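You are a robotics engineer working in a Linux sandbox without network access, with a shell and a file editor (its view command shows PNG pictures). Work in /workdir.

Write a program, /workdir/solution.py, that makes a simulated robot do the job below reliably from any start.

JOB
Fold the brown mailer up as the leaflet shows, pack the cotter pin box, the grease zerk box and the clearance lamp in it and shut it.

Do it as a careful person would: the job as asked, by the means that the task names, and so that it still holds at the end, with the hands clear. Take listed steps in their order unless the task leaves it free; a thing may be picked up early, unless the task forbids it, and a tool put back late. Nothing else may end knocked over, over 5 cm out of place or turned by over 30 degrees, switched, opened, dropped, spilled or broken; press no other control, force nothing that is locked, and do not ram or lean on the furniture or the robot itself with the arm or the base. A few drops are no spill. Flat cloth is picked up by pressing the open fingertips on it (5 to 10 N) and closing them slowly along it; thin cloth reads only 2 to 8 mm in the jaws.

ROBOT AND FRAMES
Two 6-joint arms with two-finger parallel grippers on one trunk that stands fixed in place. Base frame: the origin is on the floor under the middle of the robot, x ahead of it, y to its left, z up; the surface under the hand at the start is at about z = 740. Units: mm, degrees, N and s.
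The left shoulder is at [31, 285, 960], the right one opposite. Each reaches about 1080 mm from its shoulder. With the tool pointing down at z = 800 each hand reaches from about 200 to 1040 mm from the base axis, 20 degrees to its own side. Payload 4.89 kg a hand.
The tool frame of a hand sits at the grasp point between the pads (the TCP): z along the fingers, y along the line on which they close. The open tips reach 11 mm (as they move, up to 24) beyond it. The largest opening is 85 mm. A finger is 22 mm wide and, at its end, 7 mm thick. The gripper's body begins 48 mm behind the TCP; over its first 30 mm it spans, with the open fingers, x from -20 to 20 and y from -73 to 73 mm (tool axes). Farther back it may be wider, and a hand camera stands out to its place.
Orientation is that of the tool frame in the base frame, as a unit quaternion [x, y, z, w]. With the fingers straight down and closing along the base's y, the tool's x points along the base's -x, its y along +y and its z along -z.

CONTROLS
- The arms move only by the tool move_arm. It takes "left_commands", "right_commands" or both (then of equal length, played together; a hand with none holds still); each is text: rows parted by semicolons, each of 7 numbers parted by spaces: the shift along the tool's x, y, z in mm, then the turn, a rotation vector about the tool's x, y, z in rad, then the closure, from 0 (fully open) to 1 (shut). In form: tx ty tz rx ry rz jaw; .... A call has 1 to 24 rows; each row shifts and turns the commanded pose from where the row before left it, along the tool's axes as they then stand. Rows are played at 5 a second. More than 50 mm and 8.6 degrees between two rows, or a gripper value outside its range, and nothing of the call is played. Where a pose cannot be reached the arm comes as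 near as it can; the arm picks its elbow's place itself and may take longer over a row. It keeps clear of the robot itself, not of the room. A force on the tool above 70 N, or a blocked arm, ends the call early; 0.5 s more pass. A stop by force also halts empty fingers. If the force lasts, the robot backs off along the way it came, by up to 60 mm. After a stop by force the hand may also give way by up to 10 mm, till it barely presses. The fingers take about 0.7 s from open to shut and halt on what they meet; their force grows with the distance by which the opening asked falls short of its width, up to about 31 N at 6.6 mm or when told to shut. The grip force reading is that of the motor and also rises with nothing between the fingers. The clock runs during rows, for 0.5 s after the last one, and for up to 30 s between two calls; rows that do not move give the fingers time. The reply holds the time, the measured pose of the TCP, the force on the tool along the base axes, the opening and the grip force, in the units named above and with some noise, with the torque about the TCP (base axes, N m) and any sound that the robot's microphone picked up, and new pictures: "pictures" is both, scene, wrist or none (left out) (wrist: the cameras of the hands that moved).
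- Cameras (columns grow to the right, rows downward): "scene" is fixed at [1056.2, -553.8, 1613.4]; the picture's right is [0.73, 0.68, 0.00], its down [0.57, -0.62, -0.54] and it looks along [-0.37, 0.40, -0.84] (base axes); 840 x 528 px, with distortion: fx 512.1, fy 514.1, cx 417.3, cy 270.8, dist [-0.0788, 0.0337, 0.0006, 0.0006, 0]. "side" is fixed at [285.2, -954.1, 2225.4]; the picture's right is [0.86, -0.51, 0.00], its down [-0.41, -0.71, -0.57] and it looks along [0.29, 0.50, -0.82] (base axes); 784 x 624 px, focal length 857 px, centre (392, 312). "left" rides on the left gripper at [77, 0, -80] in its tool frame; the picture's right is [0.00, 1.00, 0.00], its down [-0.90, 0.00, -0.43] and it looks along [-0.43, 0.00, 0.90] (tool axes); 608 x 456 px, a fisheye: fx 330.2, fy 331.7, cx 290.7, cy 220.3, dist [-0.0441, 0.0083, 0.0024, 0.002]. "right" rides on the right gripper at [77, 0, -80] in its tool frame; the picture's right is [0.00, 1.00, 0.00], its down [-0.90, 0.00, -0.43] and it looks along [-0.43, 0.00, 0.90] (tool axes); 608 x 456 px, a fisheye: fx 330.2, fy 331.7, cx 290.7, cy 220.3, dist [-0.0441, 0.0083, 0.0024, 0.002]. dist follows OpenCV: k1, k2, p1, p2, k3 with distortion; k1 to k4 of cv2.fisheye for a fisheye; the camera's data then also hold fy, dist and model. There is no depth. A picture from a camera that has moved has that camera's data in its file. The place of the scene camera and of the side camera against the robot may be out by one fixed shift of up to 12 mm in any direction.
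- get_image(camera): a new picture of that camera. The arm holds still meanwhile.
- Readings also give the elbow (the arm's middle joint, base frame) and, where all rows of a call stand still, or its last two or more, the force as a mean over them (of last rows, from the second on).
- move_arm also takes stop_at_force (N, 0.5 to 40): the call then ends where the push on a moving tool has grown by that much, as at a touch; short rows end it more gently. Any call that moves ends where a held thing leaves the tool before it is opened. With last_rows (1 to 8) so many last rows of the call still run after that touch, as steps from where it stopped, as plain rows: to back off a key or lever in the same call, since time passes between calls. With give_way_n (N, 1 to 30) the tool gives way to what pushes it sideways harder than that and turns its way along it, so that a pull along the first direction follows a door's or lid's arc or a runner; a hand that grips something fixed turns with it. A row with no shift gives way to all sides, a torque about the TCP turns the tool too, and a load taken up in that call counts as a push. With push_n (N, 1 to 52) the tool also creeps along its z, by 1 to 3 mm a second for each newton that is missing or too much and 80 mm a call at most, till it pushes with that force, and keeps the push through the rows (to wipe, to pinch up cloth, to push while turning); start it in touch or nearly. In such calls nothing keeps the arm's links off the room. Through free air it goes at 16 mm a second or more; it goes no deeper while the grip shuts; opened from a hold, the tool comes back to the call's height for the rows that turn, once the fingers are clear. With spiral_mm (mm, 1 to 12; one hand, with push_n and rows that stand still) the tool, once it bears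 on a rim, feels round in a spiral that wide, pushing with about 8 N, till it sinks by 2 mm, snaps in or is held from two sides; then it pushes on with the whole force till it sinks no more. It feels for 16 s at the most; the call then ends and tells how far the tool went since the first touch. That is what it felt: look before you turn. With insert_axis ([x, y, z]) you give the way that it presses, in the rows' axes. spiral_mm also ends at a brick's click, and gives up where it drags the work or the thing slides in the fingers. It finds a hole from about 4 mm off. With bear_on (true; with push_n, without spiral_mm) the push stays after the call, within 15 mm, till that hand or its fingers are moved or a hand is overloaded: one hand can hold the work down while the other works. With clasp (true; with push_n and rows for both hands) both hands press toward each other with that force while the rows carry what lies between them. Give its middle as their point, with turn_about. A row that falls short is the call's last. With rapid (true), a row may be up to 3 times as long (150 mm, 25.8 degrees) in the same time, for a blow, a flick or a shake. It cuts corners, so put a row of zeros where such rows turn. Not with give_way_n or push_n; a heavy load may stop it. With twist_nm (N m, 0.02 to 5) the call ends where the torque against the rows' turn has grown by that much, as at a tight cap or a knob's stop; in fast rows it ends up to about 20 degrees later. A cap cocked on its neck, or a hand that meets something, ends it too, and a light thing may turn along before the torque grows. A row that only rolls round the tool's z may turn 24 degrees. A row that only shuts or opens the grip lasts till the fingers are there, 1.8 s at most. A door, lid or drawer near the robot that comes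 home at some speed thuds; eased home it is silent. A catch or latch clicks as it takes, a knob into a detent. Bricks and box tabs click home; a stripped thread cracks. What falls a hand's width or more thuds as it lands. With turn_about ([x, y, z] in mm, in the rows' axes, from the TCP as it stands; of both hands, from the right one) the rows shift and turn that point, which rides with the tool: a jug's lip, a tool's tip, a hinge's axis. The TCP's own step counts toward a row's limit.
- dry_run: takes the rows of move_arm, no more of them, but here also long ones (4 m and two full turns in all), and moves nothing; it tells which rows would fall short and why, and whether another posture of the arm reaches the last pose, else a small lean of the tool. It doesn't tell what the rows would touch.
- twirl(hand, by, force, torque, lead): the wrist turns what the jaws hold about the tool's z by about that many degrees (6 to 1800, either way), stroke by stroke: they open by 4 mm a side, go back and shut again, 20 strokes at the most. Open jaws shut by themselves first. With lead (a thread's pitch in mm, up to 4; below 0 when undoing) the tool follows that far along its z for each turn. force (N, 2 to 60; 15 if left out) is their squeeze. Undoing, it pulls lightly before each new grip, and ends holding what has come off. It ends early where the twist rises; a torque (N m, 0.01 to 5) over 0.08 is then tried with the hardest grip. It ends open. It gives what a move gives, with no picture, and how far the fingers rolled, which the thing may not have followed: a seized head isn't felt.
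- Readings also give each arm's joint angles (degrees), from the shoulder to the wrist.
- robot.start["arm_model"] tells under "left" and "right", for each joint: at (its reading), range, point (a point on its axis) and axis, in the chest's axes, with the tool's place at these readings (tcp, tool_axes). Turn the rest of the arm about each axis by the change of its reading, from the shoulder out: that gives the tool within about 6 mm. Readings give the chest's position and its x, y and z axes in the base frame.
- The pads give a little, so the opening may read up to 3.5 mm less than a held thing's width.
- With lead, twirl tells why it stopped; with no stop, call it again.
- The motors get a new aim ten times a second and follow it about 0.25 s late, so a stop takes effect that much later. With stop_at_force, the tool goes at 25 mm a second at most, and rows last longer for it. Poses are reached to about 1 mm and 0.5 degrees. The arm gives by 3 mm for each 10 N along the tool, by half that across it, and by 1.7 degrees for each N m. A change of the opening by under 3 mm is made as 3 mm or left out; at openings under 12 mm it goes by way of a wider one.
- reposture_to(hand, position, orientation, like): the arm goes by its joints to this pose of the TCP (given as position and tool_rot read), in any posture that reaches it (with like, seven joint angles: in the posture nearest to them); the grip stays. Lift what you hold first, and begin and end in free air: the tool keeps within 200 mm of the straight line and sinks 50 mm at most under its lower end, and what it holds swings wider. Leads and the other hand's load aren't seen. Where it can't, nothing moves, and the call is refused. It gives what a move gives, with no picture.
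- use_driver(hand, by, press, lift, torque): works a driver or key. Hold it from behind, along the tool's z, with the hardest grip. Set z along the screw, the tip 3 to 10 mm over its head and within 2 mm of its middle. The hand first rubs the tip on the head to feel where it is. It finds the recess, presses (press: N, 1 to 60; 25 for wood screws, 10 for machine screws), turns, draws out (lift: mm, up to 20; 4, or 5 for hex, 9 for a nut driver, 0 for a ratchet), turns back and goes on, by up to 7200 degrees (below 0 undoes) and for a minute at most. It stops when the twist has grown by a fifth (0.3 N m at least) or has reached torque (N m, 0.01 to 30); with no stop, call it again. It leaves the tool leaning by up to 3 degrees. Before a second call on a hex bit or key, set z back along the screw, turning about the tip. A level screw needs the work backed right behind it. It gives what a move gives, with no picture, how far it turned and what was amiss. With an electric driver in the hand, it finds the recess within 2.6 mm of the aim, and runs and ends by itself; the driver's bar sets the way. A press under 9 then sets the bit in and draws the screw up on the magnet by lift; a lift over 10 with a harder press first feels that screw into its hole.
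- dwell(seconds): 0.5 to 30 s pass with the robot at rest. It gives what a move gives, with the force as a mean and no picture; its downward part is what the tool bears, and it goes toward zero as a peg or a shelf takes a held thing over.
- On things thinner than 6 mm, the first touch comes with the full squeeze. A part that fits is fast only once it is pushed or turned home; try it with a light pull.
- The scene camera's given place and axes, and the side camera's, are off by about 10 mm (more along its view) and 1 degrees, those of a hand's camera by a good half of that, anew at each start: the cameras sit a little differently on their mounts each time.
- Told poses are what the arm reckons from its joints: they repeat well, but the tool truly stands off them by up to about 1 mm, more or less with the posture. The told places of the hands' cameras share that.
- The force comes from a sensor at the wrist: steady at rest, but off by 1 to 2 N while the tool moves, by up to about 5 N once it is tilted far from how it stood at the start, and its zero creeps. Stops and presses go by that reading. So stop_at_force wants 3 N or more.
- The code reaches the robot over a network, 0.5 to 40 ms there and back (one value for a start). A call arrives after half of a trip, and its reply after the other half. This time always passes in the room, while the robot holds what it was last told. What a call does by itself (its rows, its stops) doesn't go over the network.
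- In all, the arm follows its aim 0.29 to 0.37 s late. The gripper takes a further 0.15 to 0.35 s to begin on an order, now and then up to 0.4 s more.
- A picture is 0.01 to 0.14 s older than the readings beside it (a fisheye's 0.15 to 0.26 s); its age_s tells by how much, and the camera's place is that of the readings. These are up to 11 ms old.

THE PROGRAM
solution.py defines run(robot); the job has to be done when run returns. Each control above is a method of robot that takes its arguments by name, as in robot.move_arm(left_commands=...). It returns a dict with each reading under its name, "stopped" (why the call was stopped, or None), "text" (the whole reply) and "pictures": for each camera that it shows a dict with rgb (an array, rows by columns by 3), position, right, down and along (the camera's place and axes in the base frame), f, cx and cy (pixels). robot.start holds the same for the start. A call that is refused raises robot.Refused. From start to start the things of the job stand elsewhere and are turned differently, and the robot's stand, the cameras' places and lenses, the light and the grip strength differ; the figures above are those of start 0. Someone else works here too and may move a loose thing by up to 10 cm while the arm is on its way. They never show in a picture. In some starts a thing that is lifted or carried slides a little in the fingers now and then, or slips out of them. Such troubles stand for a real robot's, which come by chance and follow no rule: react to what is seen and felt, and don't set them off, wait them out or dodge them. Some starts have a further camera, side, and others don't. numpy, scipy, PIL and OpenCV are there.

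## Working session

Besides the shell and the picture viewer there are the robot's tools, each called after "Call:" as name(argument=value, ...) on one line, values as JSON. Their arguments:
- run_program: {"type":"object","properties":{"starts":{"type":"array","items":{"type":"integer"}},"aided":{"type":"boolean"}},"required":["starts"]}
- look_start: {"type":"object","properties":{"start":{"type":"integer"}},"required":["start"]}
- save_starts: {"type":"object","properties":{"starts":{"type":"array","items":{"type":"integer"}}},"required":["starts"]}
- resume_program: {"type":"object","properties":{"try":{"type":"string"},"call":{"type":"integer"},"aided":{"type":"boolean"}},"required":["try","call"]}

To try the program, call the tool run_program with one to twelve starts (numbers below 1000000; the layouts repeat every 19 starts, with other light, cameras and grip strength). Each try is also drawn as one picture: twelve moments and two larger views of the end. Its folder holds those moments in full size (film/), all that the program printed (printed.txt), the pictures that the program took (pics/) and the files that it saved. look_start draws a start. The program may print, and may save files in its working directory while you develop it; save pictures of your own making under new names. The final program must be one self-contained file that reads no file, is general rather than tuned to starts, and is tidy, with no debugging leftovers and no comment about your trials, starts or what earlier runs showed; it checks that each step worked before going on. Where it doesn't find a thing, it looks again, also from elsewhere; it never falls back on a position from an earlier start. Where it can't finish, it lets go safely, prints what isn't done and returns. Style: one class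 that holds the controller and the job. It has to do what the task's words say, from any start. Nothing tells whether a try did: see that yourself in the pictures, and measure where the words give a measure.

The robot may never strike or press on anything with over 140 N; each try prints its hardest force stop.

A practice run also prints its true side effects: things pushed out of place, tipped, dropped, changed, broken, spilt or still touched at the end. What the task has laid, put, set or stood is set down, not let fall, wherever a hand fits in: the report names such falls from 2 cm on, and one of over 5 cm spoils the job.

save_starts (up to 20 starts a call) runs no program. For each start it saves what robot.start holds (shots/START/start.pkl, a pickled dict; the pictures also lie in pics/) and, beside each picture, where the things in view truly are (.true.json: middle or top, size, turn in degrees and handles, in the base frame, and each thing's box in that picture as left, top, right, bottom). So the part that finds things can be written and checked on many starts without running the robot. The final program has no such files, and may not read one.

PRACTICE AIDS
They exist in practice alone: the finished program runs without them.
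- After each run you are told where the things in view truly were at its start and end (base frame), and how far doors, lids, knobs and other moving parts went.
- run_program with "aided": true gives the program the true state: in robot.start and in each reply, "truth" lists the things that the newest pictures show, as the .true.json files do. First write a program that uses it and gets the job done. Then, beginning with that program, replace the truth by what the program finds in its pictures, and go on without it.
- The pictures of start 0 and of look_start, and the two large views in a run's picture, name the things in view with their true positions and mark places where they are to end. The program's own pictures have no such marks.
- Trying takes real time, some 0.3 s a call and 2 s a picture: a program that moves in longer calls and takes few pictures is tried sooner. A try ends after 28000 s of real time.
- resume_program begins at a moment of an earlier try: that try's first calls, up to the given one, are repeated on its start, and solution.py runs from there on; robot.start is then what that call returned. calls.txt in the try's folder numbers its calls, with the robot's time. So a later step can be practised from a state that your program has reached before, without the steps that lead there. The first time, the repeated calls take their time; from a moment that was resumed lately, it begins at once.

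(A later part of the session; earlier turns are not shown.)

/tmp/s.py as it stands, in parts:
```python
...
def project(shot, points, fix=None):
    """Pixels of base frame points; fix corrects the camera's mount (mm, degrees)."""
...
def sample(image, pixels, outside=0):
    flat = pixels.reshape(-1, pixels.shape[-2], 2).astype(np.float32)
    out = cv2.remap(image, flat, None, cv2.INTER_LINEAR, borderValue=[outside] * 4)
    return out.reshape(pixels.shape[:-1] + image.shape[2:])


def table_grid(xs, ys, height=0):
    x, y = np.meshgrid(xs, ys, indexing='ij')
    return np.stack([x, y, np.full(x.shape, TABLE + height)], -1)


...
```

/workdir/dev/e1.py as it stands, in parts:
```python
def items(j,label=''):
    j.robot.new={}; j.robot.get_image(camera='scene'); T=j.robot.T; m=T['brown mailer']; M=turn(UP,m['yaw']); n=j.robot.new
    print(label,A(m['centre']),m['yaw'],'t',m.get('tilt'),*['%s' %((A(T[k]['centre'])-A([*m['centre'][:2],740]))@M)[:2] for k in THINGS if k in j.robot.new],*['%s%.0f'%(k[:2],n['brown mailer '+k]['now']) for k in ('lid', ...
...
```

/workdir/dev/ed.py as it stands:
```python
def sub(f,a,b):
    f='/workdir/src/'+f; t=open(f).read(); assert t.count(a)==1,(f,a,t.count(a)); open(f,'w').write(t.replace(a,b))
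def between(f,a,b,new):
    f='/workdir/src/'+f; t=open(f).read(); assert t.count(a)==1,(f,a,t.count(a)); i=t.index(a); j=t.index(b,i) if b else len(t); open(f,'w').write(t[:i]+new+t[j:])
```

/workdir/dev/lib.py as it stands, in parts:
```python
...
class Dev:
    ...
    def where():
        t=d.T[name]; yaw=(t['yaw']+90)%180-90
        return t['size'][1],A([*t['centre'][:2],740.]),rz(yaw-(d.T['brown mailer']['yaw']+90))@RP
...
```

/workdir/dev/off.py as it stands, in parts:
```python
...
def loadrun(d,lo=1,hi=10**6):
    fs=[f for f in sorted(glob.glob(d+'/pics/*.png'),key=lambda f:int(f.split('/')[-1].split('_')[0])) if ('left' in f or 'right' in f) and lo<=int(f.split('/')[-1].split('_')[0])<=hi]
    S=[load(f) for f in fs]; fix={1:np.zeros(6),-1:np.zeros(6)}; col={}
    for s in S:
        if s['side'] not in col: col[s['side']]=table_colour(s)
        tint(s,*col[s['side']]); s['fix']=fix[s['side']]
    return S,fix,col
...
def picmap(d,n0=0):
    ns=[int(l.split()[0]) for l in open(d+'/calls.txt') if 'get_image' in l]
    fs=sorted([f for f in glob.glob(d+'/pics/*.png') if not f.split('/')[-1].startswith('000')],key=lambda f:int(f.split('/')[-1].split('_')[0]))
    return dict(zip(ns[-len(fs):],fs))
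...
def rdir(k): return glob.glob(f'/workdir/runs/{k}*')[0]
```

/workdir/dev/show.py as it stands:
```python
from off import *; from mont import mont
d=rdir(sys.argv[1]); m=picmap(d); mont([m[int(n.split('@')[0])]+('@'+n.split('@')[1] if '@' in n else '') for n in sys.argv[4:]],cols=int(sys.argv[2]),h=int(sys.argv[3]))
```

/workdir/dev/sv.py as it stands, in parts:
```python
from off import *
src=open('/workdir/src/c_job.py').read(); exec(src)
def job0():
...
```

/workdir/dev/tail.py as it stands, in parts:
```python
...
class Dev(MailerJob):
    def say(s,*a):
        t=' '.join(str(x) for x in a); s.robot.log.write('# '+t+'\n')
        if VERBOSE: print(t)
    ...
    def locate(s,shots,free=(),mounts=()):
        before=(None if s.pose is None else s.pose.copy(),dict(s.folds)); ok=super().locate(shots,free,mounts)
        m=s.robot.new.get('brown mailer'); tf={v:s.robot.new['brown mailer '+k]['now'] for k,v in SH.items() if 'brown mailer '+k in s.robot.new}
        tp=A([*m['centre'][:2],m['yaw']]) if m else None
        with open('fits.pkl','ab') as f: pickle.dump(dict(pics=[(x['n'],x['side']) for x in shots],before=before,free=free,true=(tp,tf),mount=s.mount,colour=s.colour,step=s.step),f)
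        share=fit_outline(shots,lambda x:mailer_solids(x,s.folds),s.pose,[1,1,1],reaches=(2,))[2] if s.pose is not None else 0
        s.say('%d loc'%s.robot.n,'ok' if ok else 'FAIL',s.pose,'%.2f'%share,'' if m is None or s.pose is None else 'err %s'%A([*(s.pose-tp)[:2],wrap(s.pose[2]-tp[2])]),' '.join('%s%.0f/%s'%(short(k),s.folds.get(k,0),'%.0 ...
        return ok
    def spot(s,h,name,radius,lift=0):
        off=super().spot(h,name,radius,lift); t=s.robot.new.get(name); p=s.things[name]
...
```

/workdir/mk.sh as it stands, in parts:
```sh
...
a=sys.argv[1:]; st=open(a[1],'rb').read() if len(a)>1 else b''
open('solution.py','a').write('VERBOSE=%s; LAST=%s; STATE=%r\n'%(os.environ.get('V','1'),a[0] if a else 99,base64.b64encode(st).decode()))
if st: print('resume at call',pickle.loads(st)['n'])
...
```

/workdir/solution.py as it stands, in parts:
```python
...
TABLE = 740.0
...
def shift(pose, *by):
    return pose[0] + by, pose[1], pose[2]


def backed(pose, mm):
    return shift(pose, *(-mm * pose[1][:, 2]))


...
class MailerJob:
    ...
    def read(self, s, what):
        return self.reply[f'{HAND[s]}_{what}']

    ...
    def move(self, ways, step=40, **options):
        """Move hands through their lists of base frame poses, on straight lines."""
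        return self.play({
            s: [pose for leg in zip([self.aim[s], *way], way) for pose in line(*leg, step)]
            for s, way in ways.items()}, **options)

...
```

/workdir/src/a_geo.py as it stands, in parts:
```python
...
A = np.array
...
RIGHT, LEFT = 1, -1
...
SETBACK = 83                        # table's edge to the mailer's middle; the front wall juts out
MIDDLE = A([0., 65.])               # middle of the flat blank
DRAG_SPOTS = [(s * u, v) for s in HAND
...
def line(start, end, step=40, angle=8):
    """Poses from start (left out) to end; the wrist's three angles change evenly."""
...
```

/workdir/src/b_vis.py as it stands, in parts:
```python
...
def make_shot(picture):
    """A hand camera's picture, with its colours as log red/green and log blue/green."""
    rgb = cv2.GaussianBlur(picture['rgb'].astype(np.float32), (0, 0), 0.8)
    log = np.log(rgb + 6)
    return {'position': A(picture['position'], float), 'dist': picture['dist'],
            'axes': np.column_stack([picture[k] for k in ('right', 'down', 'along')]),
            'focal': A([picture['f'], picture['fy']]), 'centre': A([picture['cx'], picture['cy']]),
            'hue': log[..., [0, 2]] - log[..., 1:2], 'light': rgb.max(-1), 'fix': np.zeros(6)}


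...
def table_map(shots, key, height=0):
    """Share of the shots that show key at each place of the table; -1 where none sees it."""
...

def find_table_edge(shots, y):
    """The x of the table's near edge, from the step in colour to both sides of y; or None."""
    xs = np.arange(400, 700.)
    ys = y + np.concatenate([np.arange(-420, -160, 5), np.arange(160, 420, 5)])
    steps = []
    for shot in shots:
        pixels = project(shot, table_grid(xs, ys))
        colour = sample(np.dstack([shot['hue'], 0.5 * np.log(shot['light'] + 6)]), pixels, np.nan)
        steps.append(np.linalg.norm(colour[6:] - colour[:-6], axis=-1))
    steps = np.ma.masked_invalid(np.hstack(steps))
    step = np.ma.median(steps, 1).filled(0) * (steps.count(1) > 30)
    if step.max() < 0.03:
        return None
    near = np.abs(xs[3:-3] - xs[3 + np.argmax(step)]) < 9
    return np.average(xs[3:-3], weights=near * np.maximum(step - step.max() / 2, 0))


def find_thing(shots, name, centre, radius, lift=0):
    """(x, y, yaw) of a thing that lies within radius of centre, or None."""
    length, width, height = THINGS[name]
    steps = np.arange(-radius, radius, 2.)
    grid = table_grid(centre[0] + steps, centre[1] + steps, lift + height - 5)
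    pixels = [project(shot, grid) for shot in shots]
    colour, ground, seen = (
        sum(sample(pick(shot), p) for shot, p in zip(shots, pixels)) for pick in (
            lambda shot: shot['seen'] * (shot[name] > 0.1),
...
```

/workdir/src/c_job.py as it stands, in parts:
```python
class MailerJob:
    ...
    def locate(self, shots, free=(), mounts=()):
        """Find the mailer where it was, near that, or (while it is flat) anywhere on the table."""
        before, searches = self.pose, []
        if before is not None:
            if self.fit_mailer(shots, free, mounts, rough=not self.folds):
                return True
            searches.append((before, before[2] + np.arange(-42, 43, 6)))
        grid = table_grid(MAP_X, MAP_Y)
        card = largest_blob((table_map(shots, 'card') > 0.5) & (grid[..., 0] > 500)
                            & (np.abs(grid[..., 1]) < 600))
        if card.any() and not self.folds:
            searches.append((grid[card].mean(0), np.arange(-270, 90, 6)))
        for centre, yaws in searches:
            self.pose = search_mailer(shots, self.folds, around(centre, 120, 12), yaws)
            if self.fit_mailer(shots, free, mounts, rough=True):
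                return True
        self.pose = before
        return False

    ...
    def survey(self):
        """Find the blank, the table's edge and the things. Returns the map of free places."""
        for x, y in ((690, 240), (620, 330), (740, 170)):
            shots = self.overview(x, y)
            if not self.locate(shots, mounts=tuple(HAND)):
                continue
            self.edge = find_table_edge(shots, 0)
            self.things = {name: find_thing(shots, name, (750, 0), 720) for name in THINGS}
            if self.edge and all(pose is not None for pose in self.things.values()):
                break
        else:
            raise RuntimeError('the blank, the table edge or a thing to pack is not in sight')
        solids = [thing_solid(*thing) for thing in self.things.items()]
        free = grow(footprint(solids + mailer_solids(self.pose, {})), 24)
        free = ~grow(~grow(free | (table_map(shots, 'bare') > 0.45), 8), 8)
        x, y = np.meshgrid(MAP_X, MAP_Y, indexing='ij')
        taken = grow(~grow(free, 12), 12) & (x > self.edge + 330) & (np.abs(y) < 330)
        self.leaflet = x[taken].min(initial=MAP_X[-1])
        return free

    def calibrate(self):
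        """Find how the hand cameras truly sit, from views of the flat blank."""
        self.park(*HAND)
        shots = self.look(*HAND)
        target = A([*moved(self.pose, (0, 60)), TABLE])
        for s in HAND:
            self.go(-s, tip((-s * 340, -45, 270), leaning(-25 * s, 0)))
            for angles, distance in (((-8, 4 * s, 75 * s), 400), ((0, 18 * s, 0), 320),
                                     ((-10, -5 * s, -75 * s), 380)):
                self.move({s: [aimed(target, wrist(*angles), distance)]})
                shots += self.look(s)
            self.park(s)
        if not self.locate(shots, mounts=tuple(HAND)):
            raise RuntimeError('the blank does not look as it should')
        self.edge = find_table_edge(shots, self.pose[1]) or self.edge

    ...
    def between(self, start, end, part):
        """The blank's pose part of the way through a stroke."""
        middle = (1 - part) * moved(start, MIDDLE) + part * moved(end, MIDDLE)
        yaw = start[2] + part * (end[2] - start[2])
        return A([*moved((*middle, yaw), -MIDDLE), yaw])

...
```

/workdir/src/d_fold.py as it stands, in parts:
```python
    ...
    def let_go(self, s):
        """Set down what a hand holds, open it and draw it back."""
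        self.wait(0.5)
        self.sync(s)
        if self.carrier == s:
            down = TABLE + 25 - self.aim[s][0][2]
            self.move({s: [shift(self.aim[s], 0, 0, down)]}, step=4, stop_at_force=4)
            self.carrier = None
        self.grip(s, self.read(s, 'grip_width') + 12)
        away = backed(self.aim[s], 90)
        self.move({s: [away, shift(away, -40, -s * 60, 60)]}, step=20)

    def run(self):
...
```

View /workdir/v/a.png

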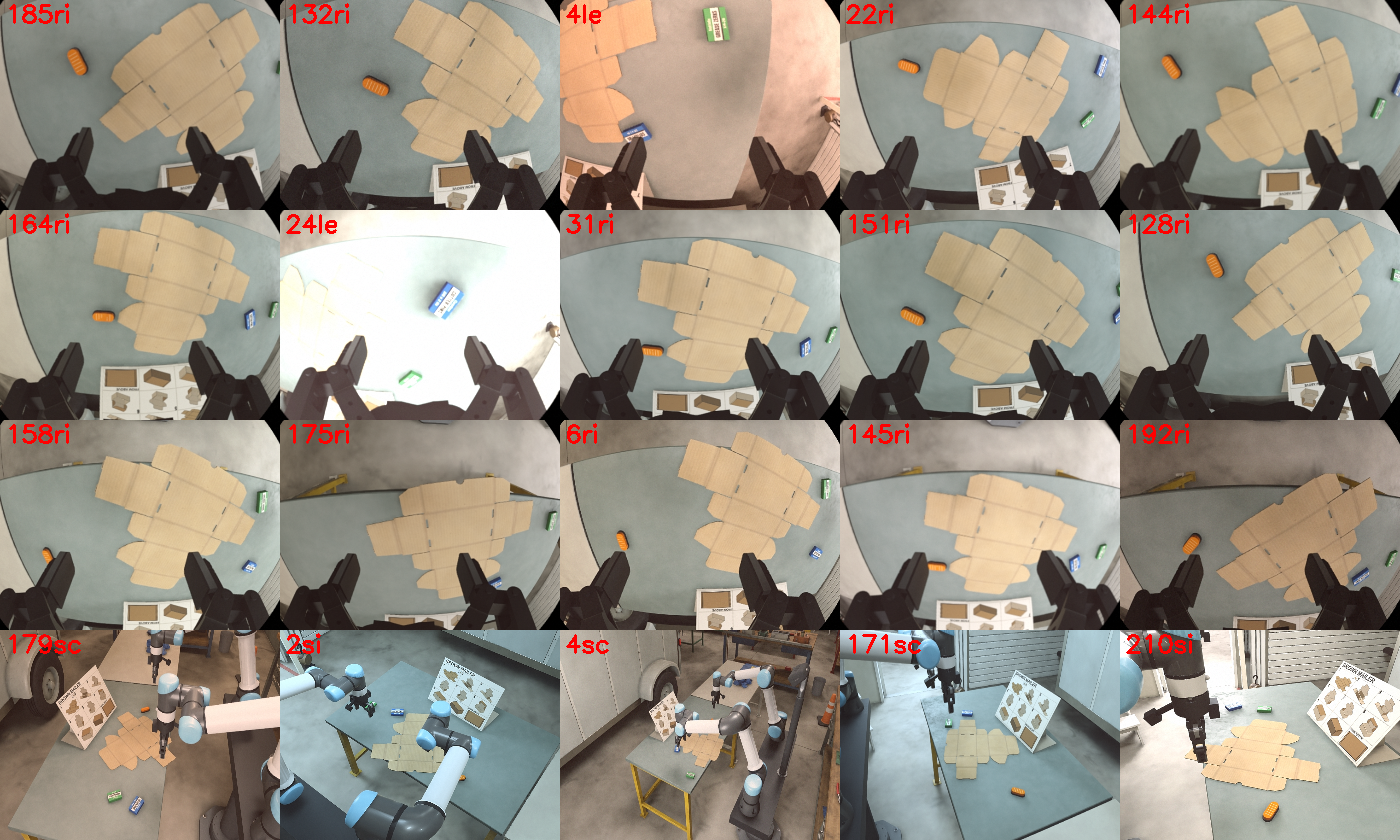

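```bash
cd /workdir/dev; python3 - <<'P'
from off import *
for r in ('055_start2011','055_start1003'):
    d=rdir(r); T={int(l.split()[0]):float(l.split()[1]) for l in open(d+'/calls.txt')}
    print(r,' '.join('%d%s:%d'%(n,f.split('_')[-1][0],T[n]) for n,f in picmap(d).items()))
P
```

```text
055_start2011 3r:3 4l:3 10r:14 11l:14 17r:23 18l:24 21r:26 22l:26 26r:31 29r:35 32r:39 37l:48 40l:52 43l:55 57r:90 64r:105 86r:176 87l:176 93r:186 109r:232 128r:269 133r:277 134l:277 140l:287 152l:321 171l:357 176r:366 177l:366 182l:374 186l:379 192l:391 201l:404 205r:410 206l:410 211l:416 215l:421 220l:430 229l:444 233r:450 234l:450 239r:457 243r:462 249r:474 258r:487 262r:492 263l:492 267l:499 271r:504 272l:504 276r:510 280r:516 281l:516 283r:517 286r:520 287l:521 298r:541 302r:546 303l:546 305r:547 308r:551 309l:551 320r:571 324r:576 325l:576 338r:610 339l:610 357r:657 358l:657 370r:684 371l:684 383r:710 384l:710
055_start1003 3r:3 4l:3 8r:10 12r:15 22r:30 23l:30 29r:41 30l:41 36r:51 37l:51 43r:60 44l:60 47r:62 48l:63 52r:68 55r:72 58r:76 63l:84 66l:88 69l:92 83r:126 90r:141 112r:209 113l:209 119r:219 135r:265 156r:305 161r:313 162l:313 168l:323 180l:358 204l:403 209r:411 210l:411 215l:420 219l:424 225l:437 234l:451 238r:456 239l:456 244l:464 248l:468 254l:479 263l:493 267r:499 268l:499 273r:505 277r:510 282r:519 291r:531 295r:537 296l:537 300l:543 304r:548 305l:548 309r:555 313r:560 314l:560 324r:578 328r:584 329l:584 342r:617 343l:617 364r:675 365l:675 377r:710 378l:710 384r:724 385l:724
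```

View /workdir/runs/055_start2011/film.png

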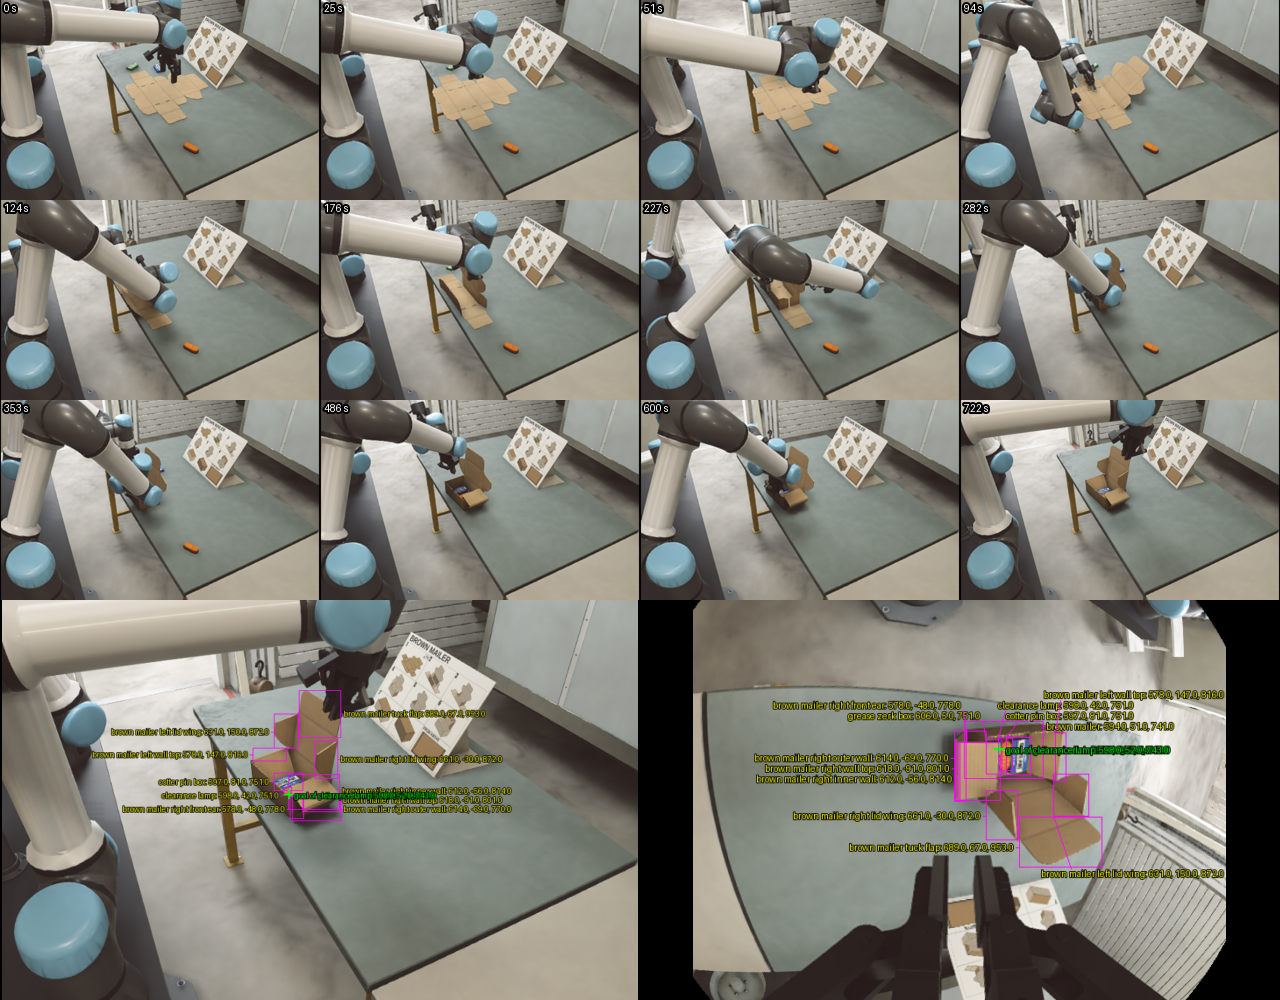

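```bash
cd /workdir/dev; C=@220,60,520,285; python3 show.py 055_start2011 4 260 109$C 128$C 133$C 176$C 152@80,60,380,285 171@80,60,380,285 177@80,60,380,285 205$C 233$C 262$C 280$C 302$C
```

```text
(no output)
```

View /workdir/v/a.png

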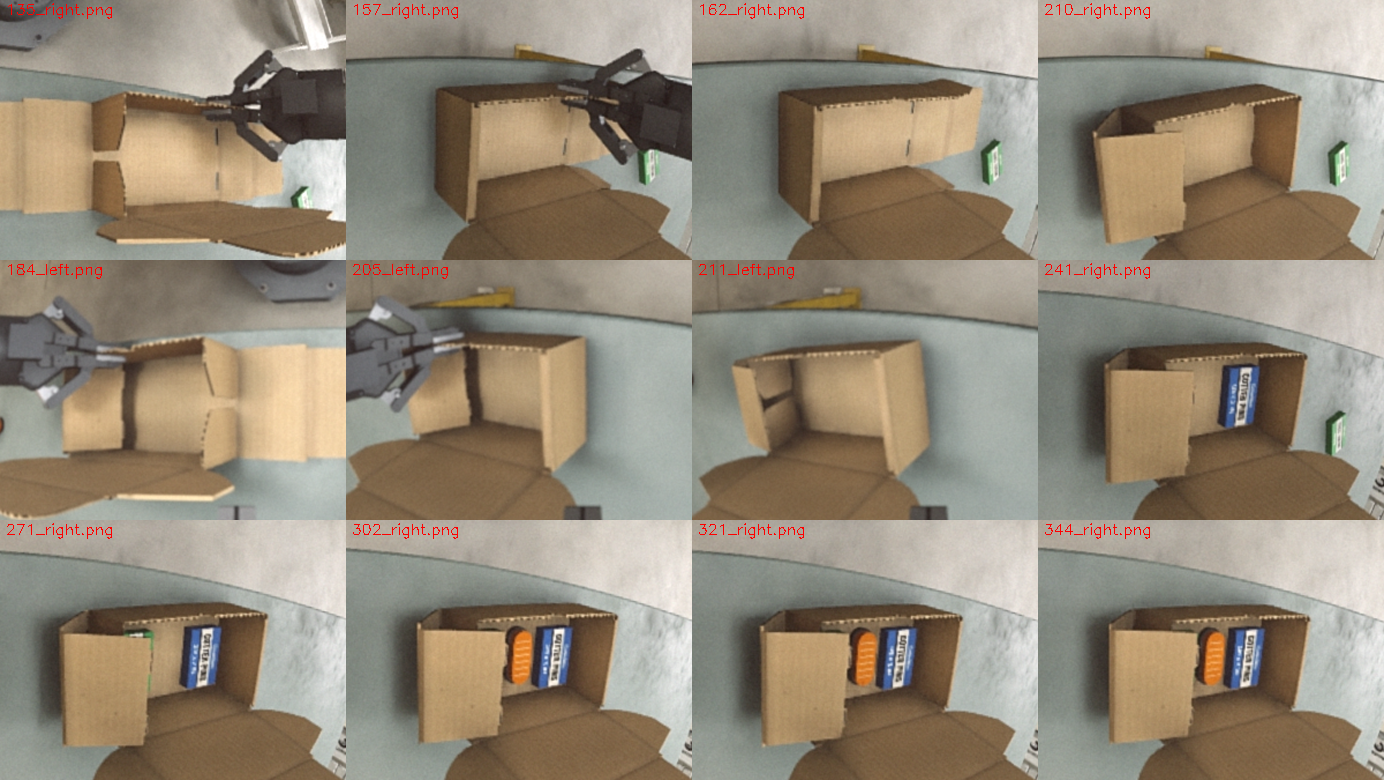

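```bash
cd /workdir/dev; cat > /tmp/t.py <<'P'
from off import *
ims=[]
for d in sorted(glob.glob('/workdir/runs/05[45]_*'),key=lambda d:int(d.split('start')[1]))[:19]:
    S,fix,col=loadrun(d,1,4); n=int(d.split('start')[1])
    g=table_grid(np.arange(420,1000,5.),np.arange(-800,800,5.))
    a=[sample(s['rgb'],project(s,g)) for s in S]; im=np.where((g[...,1]<0)[...,None],a[0],a[1])[::-1,::-1,::-1].copy()
    for y in (-500,500): cv2.line(im,(int((800-y)/5),0),(int((800-y)/5),115),(0,0,255),1)
    cv2.putText(im,str(n),(5,15),0,.5,(0,0,255),1); ims.append(im)
ims.append(ims[-1]*0)
cv2.imwrite('/workdir/v/a.png',np.vstack([np.hstack(ims[i:i+4]) for i in range(0,20,4)]))
P
PYTHONPATH=. python3 /tmp/t.py
```

```text
Traceback (most recent call last):
  File "/tmp/t.py", line 1, in <module>
    from off import *
  File "/workdir/dev/off.py", line 2, in <module>
    exec(open('/workdir/src/a_geo.py').read()+open('/workdir/src/b_vis.py').read())
    ~~~~^^^^^^^^^^^^^^^^^^^^^^^^^^^^^^^^^^^^^^^^^^^^^^^^^^^^^^^^^^^^^^^^^^^^^^^^^^^
  File "<string>", line 8, in <module>
ModuleNotFoundError: No module named 'cv2'
```

View /workdir/v/a.png

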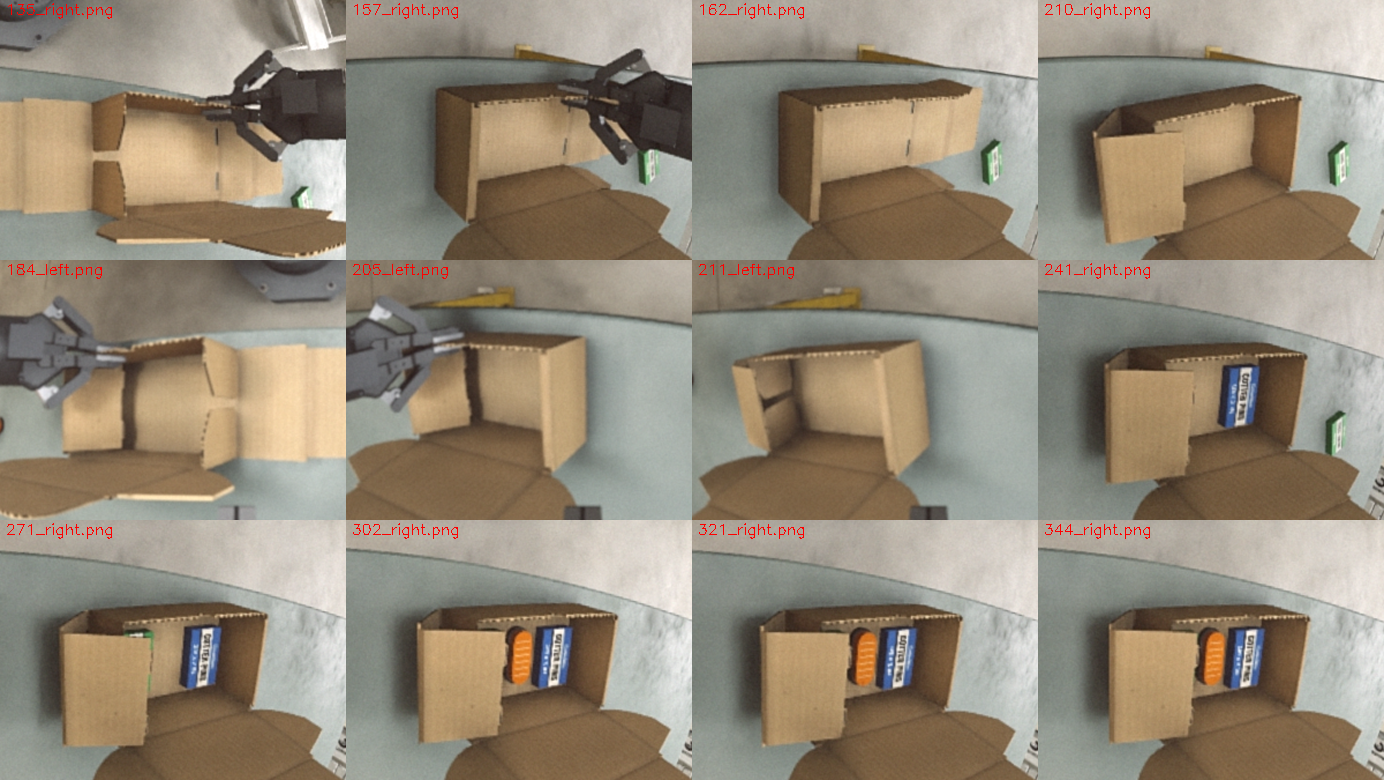

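```bash
cd /workdir/dev; python3 - < /tmp/t.py
```

```text
(no output)
```

View /workdir/v/a.png

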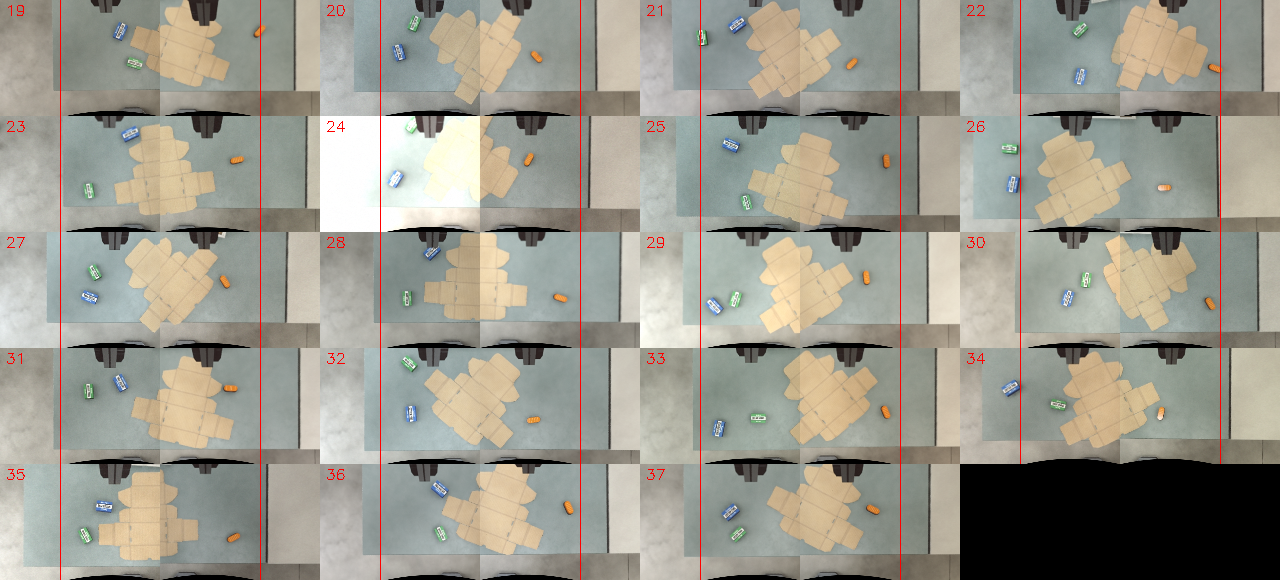

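```bash
cd /workdir/dev; cat > /tmp/e.py <<'P'
from ed import *
between('b_vis.py','def find_table_edge','def find_thing','''def find_colour_step(shots, grid):
    """The middle of the grid's row at which the colour changes most; or None."""
    steps = []
    for shot in shots:
        colour = np.dstack([shot['hue'], 0.5 * np.log(shot['light'] + 6)])
        colour[shot['burnt']] = np.nan
        colour = sample(colour, project(shot, grid), np.nan)
        steps.append(np.linalg.norm(colour[6:] - colour[:-6], axis=-1))
    steps = np.ma.masked_invalid(np.hstack(steps))
    step = np.ma.median(steps, 1).filled(0) * (steps.count(1) > 30)
    if step.max() < 0.03:
        return None
    near = np.abs(np.arange(len(step)) - np.argmax(step)) < 9
    return np.average(grid[3:-3].mean(1), 0, near * np.maximum(step - step.max() / 2, 0))


def find_near_edge(shots, y):
    """The x of the table's near edge, as it shows to both sides of y; or None."""
    ys = y + np.concatenate([np.arange(-420, -160, 5), np.arange(160, 420, 5)])
    point = find_colour_step(shots, table_grid(np.arange(400, 700.), ys))
    return None if point is None else point[0]


def find_side_edge(shots, near_edge, s):
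    """How far the table surely reaches to one side of the robot."""
    ys = -s * np.arange(WORK_WIDTH, 780.)
    grid = table_grid(near_edge + np.arange(20, 340, 4), ys).swapaxes(0, 1)
    point = find_colour_step([shot for shot in shots if shot['side'] == s], grid)
    return WORK_WIDTH if point is None else abs(point[1])


''')
sub('a_geo.py','MIDDLE = A(','WORK_WIDTH = 440                    # the job needs this much table to either side of the robot\nMIDDLE = A(')
sub('b_vis.py',"""            'hue': log[..., [0, 2]] - log[..., 1:2], 'light': rgb.max(-1), 'fix': np.zeros(6)}""",
"""            'hue': log[..., [0, 2]] - log[..., 1:2], 'light': rgb.max(-1),
            'burnt': rgb.min(-1) > 250, 'fix': np.zeros(6)}""")
sub('c_job.py','self.edge = find_table_edge(shots, 0)','self.edge = find_near_edge(shots, 0)')
sub('c_job.py','find_table_edge(shots, self.pose[1])','find_near_edge(shots, self.pose[1])')
sub('c_job.py',"""        return free
""","""        right, left = (find_side_edge(shots, self.edge, s) for s in (RIGHT, LEFT))
        return free & (x > self.edge + 25) & (y > 10 - right) & (y < left - 10)
""")
sub('c_job.py',"""(table_map(shots, 'card') > 0.5)""","""(table_map(shots, 'card') > 0.4)""")
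P
python3 - < /tmp/e.py; cat > /tmp/t.py <<'P'
from off import *
for d in sorted(glob.glob('/workdir/runs/05[45]_*'),key=lambda d:int(d.split('start')[1])):
    S,fix,col=loadrun(d,1,4); n=int(d.split('start')[1]); e=find_near_edge(S,0)
    r,l=find_side_edge(S,e,1),find_side_edge(S,e,-1); print('%d: %.0f %.0f %.0f w%.0f;'%(n,e,r,l,r+l),end=' ')
P
python3 - < /tmp/t.py
```

```text
19: 542 679 533 w1213; 20: 540 586 628 w1214; Traceback (most recent call last):
  File "<stdin>", line 4, in <module>
  File "<string>", line 477, in find_side_edge
TypeError: unsupported operand type(s) for +: 'NoneType' and 'int'
```

```bash
cd /workdir/dev; cat > /tmp/t.py <<'P'
from off import *
def prof(shots,grid):
    steps=[]
    for shot in shots:
        colour = np.dstack([shot['hue'], 0.5 * np.log(shot['light'] + 6)]); colour[shot['burnt']] = np.nan
        colour = sample(colour, project(shot, grid), np.nan)
        steps.append(np.linalg.norm(colour[6:] - colour[:-6], axis=-1))
    steps = np.ma.masked_invalid(np.hstack(steps)); step = np.ma.median(steps, 1).filled(0) * (steps.count(1) > 30)
    i=np.argmax(step); far=np.abs(np.arange(len(step))-i)>15
    return '%.3f/%.3f'%(step.max(),step[far].max())
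for d in sorted(glob.glob('/workdir/runs/05[45]_*'),key=lambda d:int(d.split('start')[1])):
    S,fix,col=loadrun(d,1,4); n=int(d.split('start')[1]); e=find_near_edge(S,0)
    ys=np.concatenate([np.arange(-420, -160, 5), np.arange(160, 420, 5)])
    p=prof(S,table_grid(np.arange(400,700.),ys)); e0=e; e=e or 540
    r,l=find_side_edge(S,e,1),find_side_edge(S,e,-1); print('%d: %s %s %.0f %.0f w%.0f'%(n,e0 and round(e0),p,r,l,r+l),prof(S[1:],table_grid(e + np.arange(20, 340, 4), np.arange(440,780.)).swapaxes(0, 1)))
P
python3 - < /tmp/t.py
```

```text
19: 542 0.051/0.008 679 533 w1213 0.074/0.008
20: 540 0.075/0.015 586 628 w1214 0.058/0.014
21: None 0.021/0.009 600 633 w1233 0.052/0.008
22: 543 0.055/0.022 720 532 w1251 0.062/0.010
23: 539 0.054/0.015 737 482 w1219 0.069/0.010
24: 539 0.080/0.010 552 440 w992 0.010/0.009
25: 496 0.072/0.013 598 616 w1214 0.062/0.013
26: 487 0.077/0.011 497 731 w1228 0.042/0.009
27: 545 0.083/0.010 638 564 w1201 0.072/0.008
28: 548 0.062/0.012 706 529 w1235 0.071/0.007
29: 534 0.071/0.007 644 583 w1227 0.055/0.007
30: 492 0.068/0.012 697 523 w1220 0.084/0.006
31: 492 0.079/0.010 701 530 w1231 0.079/0.011
32: 490 0.083/0.009 654 576 w1230 0.068/0.008
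33: 499 0.043/0.014 684 533 w1217 0.079/0.008
34: 541 0.075/0.012 556 687 w1244 0.049/0.011
35: 501 0.062/0.023 540 679 w1220 0.048/0.011
36: 546 0.072/0.007 645 585 w1230 0.063/0.007
37: 539 0.068/0.008 652 578 w1230 0.062/0.007
1003: 542 0.095/0.013 549 682 w1231 0.048/0.010
2011: 500 0.053/0.028 531 672 w1203 0.043/0.008
3050: 538 0.053/0.009 657 567 w1224 0.071/0.007
```

```bash
cd /workdir/dev; cat > /tmp/e.py <<'P'
from ed import *
sub('b_vis.py','def find_colour_step(shots, grid):\n    """The middle of the grid\'s row at which the colour changes most; or None."""','def find_colour_step(shots, grid, least):\n    """The middle of the grid\'s row at which the colour changes most; None if by too little."""')
sub('b_vis.py','    if step.max() < 0.03:','    if step.max() < least:')
sub('b_vis.py','table_grid(np.arange(400, 700.), ys))','table_grid(np.arange(400, 700.), ys), 0.018)')
sub('b_vis.py',"if shot['side'] == s], grid)","if shot['side'] == s], grid, 0.03)")
sub('d_fold.py',"""        away = backed(self.aim[s], 90)
        self.move({s: [away, shift(away, -40, -s * 60, 60)]}, step=20)
""","""        if self.aim[s][0][2] < TABLE + 280:
            away = backed(self.aim[s], 90)
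            self.move({s: [away, shift(away, -40, -s * 60, 40)]}, step=20)
""")
t=open('tail.py').read()
t=t.replace("""        return ok
    def spot""","""        if CHEAT and m is not None and (not ok or np.linalg.norm((s.pose-tp)[:2])>6 and s.goal is not None or any(abs(s.folds.get(k,0)-tf[k])>12 for k in free if k in tf)):
            s.say('CHEAT'); s.pose=tp.copy(); s.folds.update({k:tf[k] for k in free if k in tf}); return True
        return ok
    def spot""")
open('tail.py','w').write(t)
t=open('../mk.sh').read()
t=t.replace("write('VERBOSE=%s;","write('CHEAT='+os.environ.get('C','0')+'; VERBOSE=%s;")
open('../mk.sh','w').write(t)
P
python3 - < /tmp/e.py; cd ..; cat ex.sh; V=0 C=1 ./mk.sh; tail -1 solution.py
```

```text
#!/bin/bash
# usage: ex.sh exp.py state.pkl
cd /workdir; ./mk.sh 99 $2 >/dev/null; cat $1 >> solution.py; python3 -m py_compile solution.py
CHEAT=1; VERBOSE=0; LAST=99; STATE=''
```

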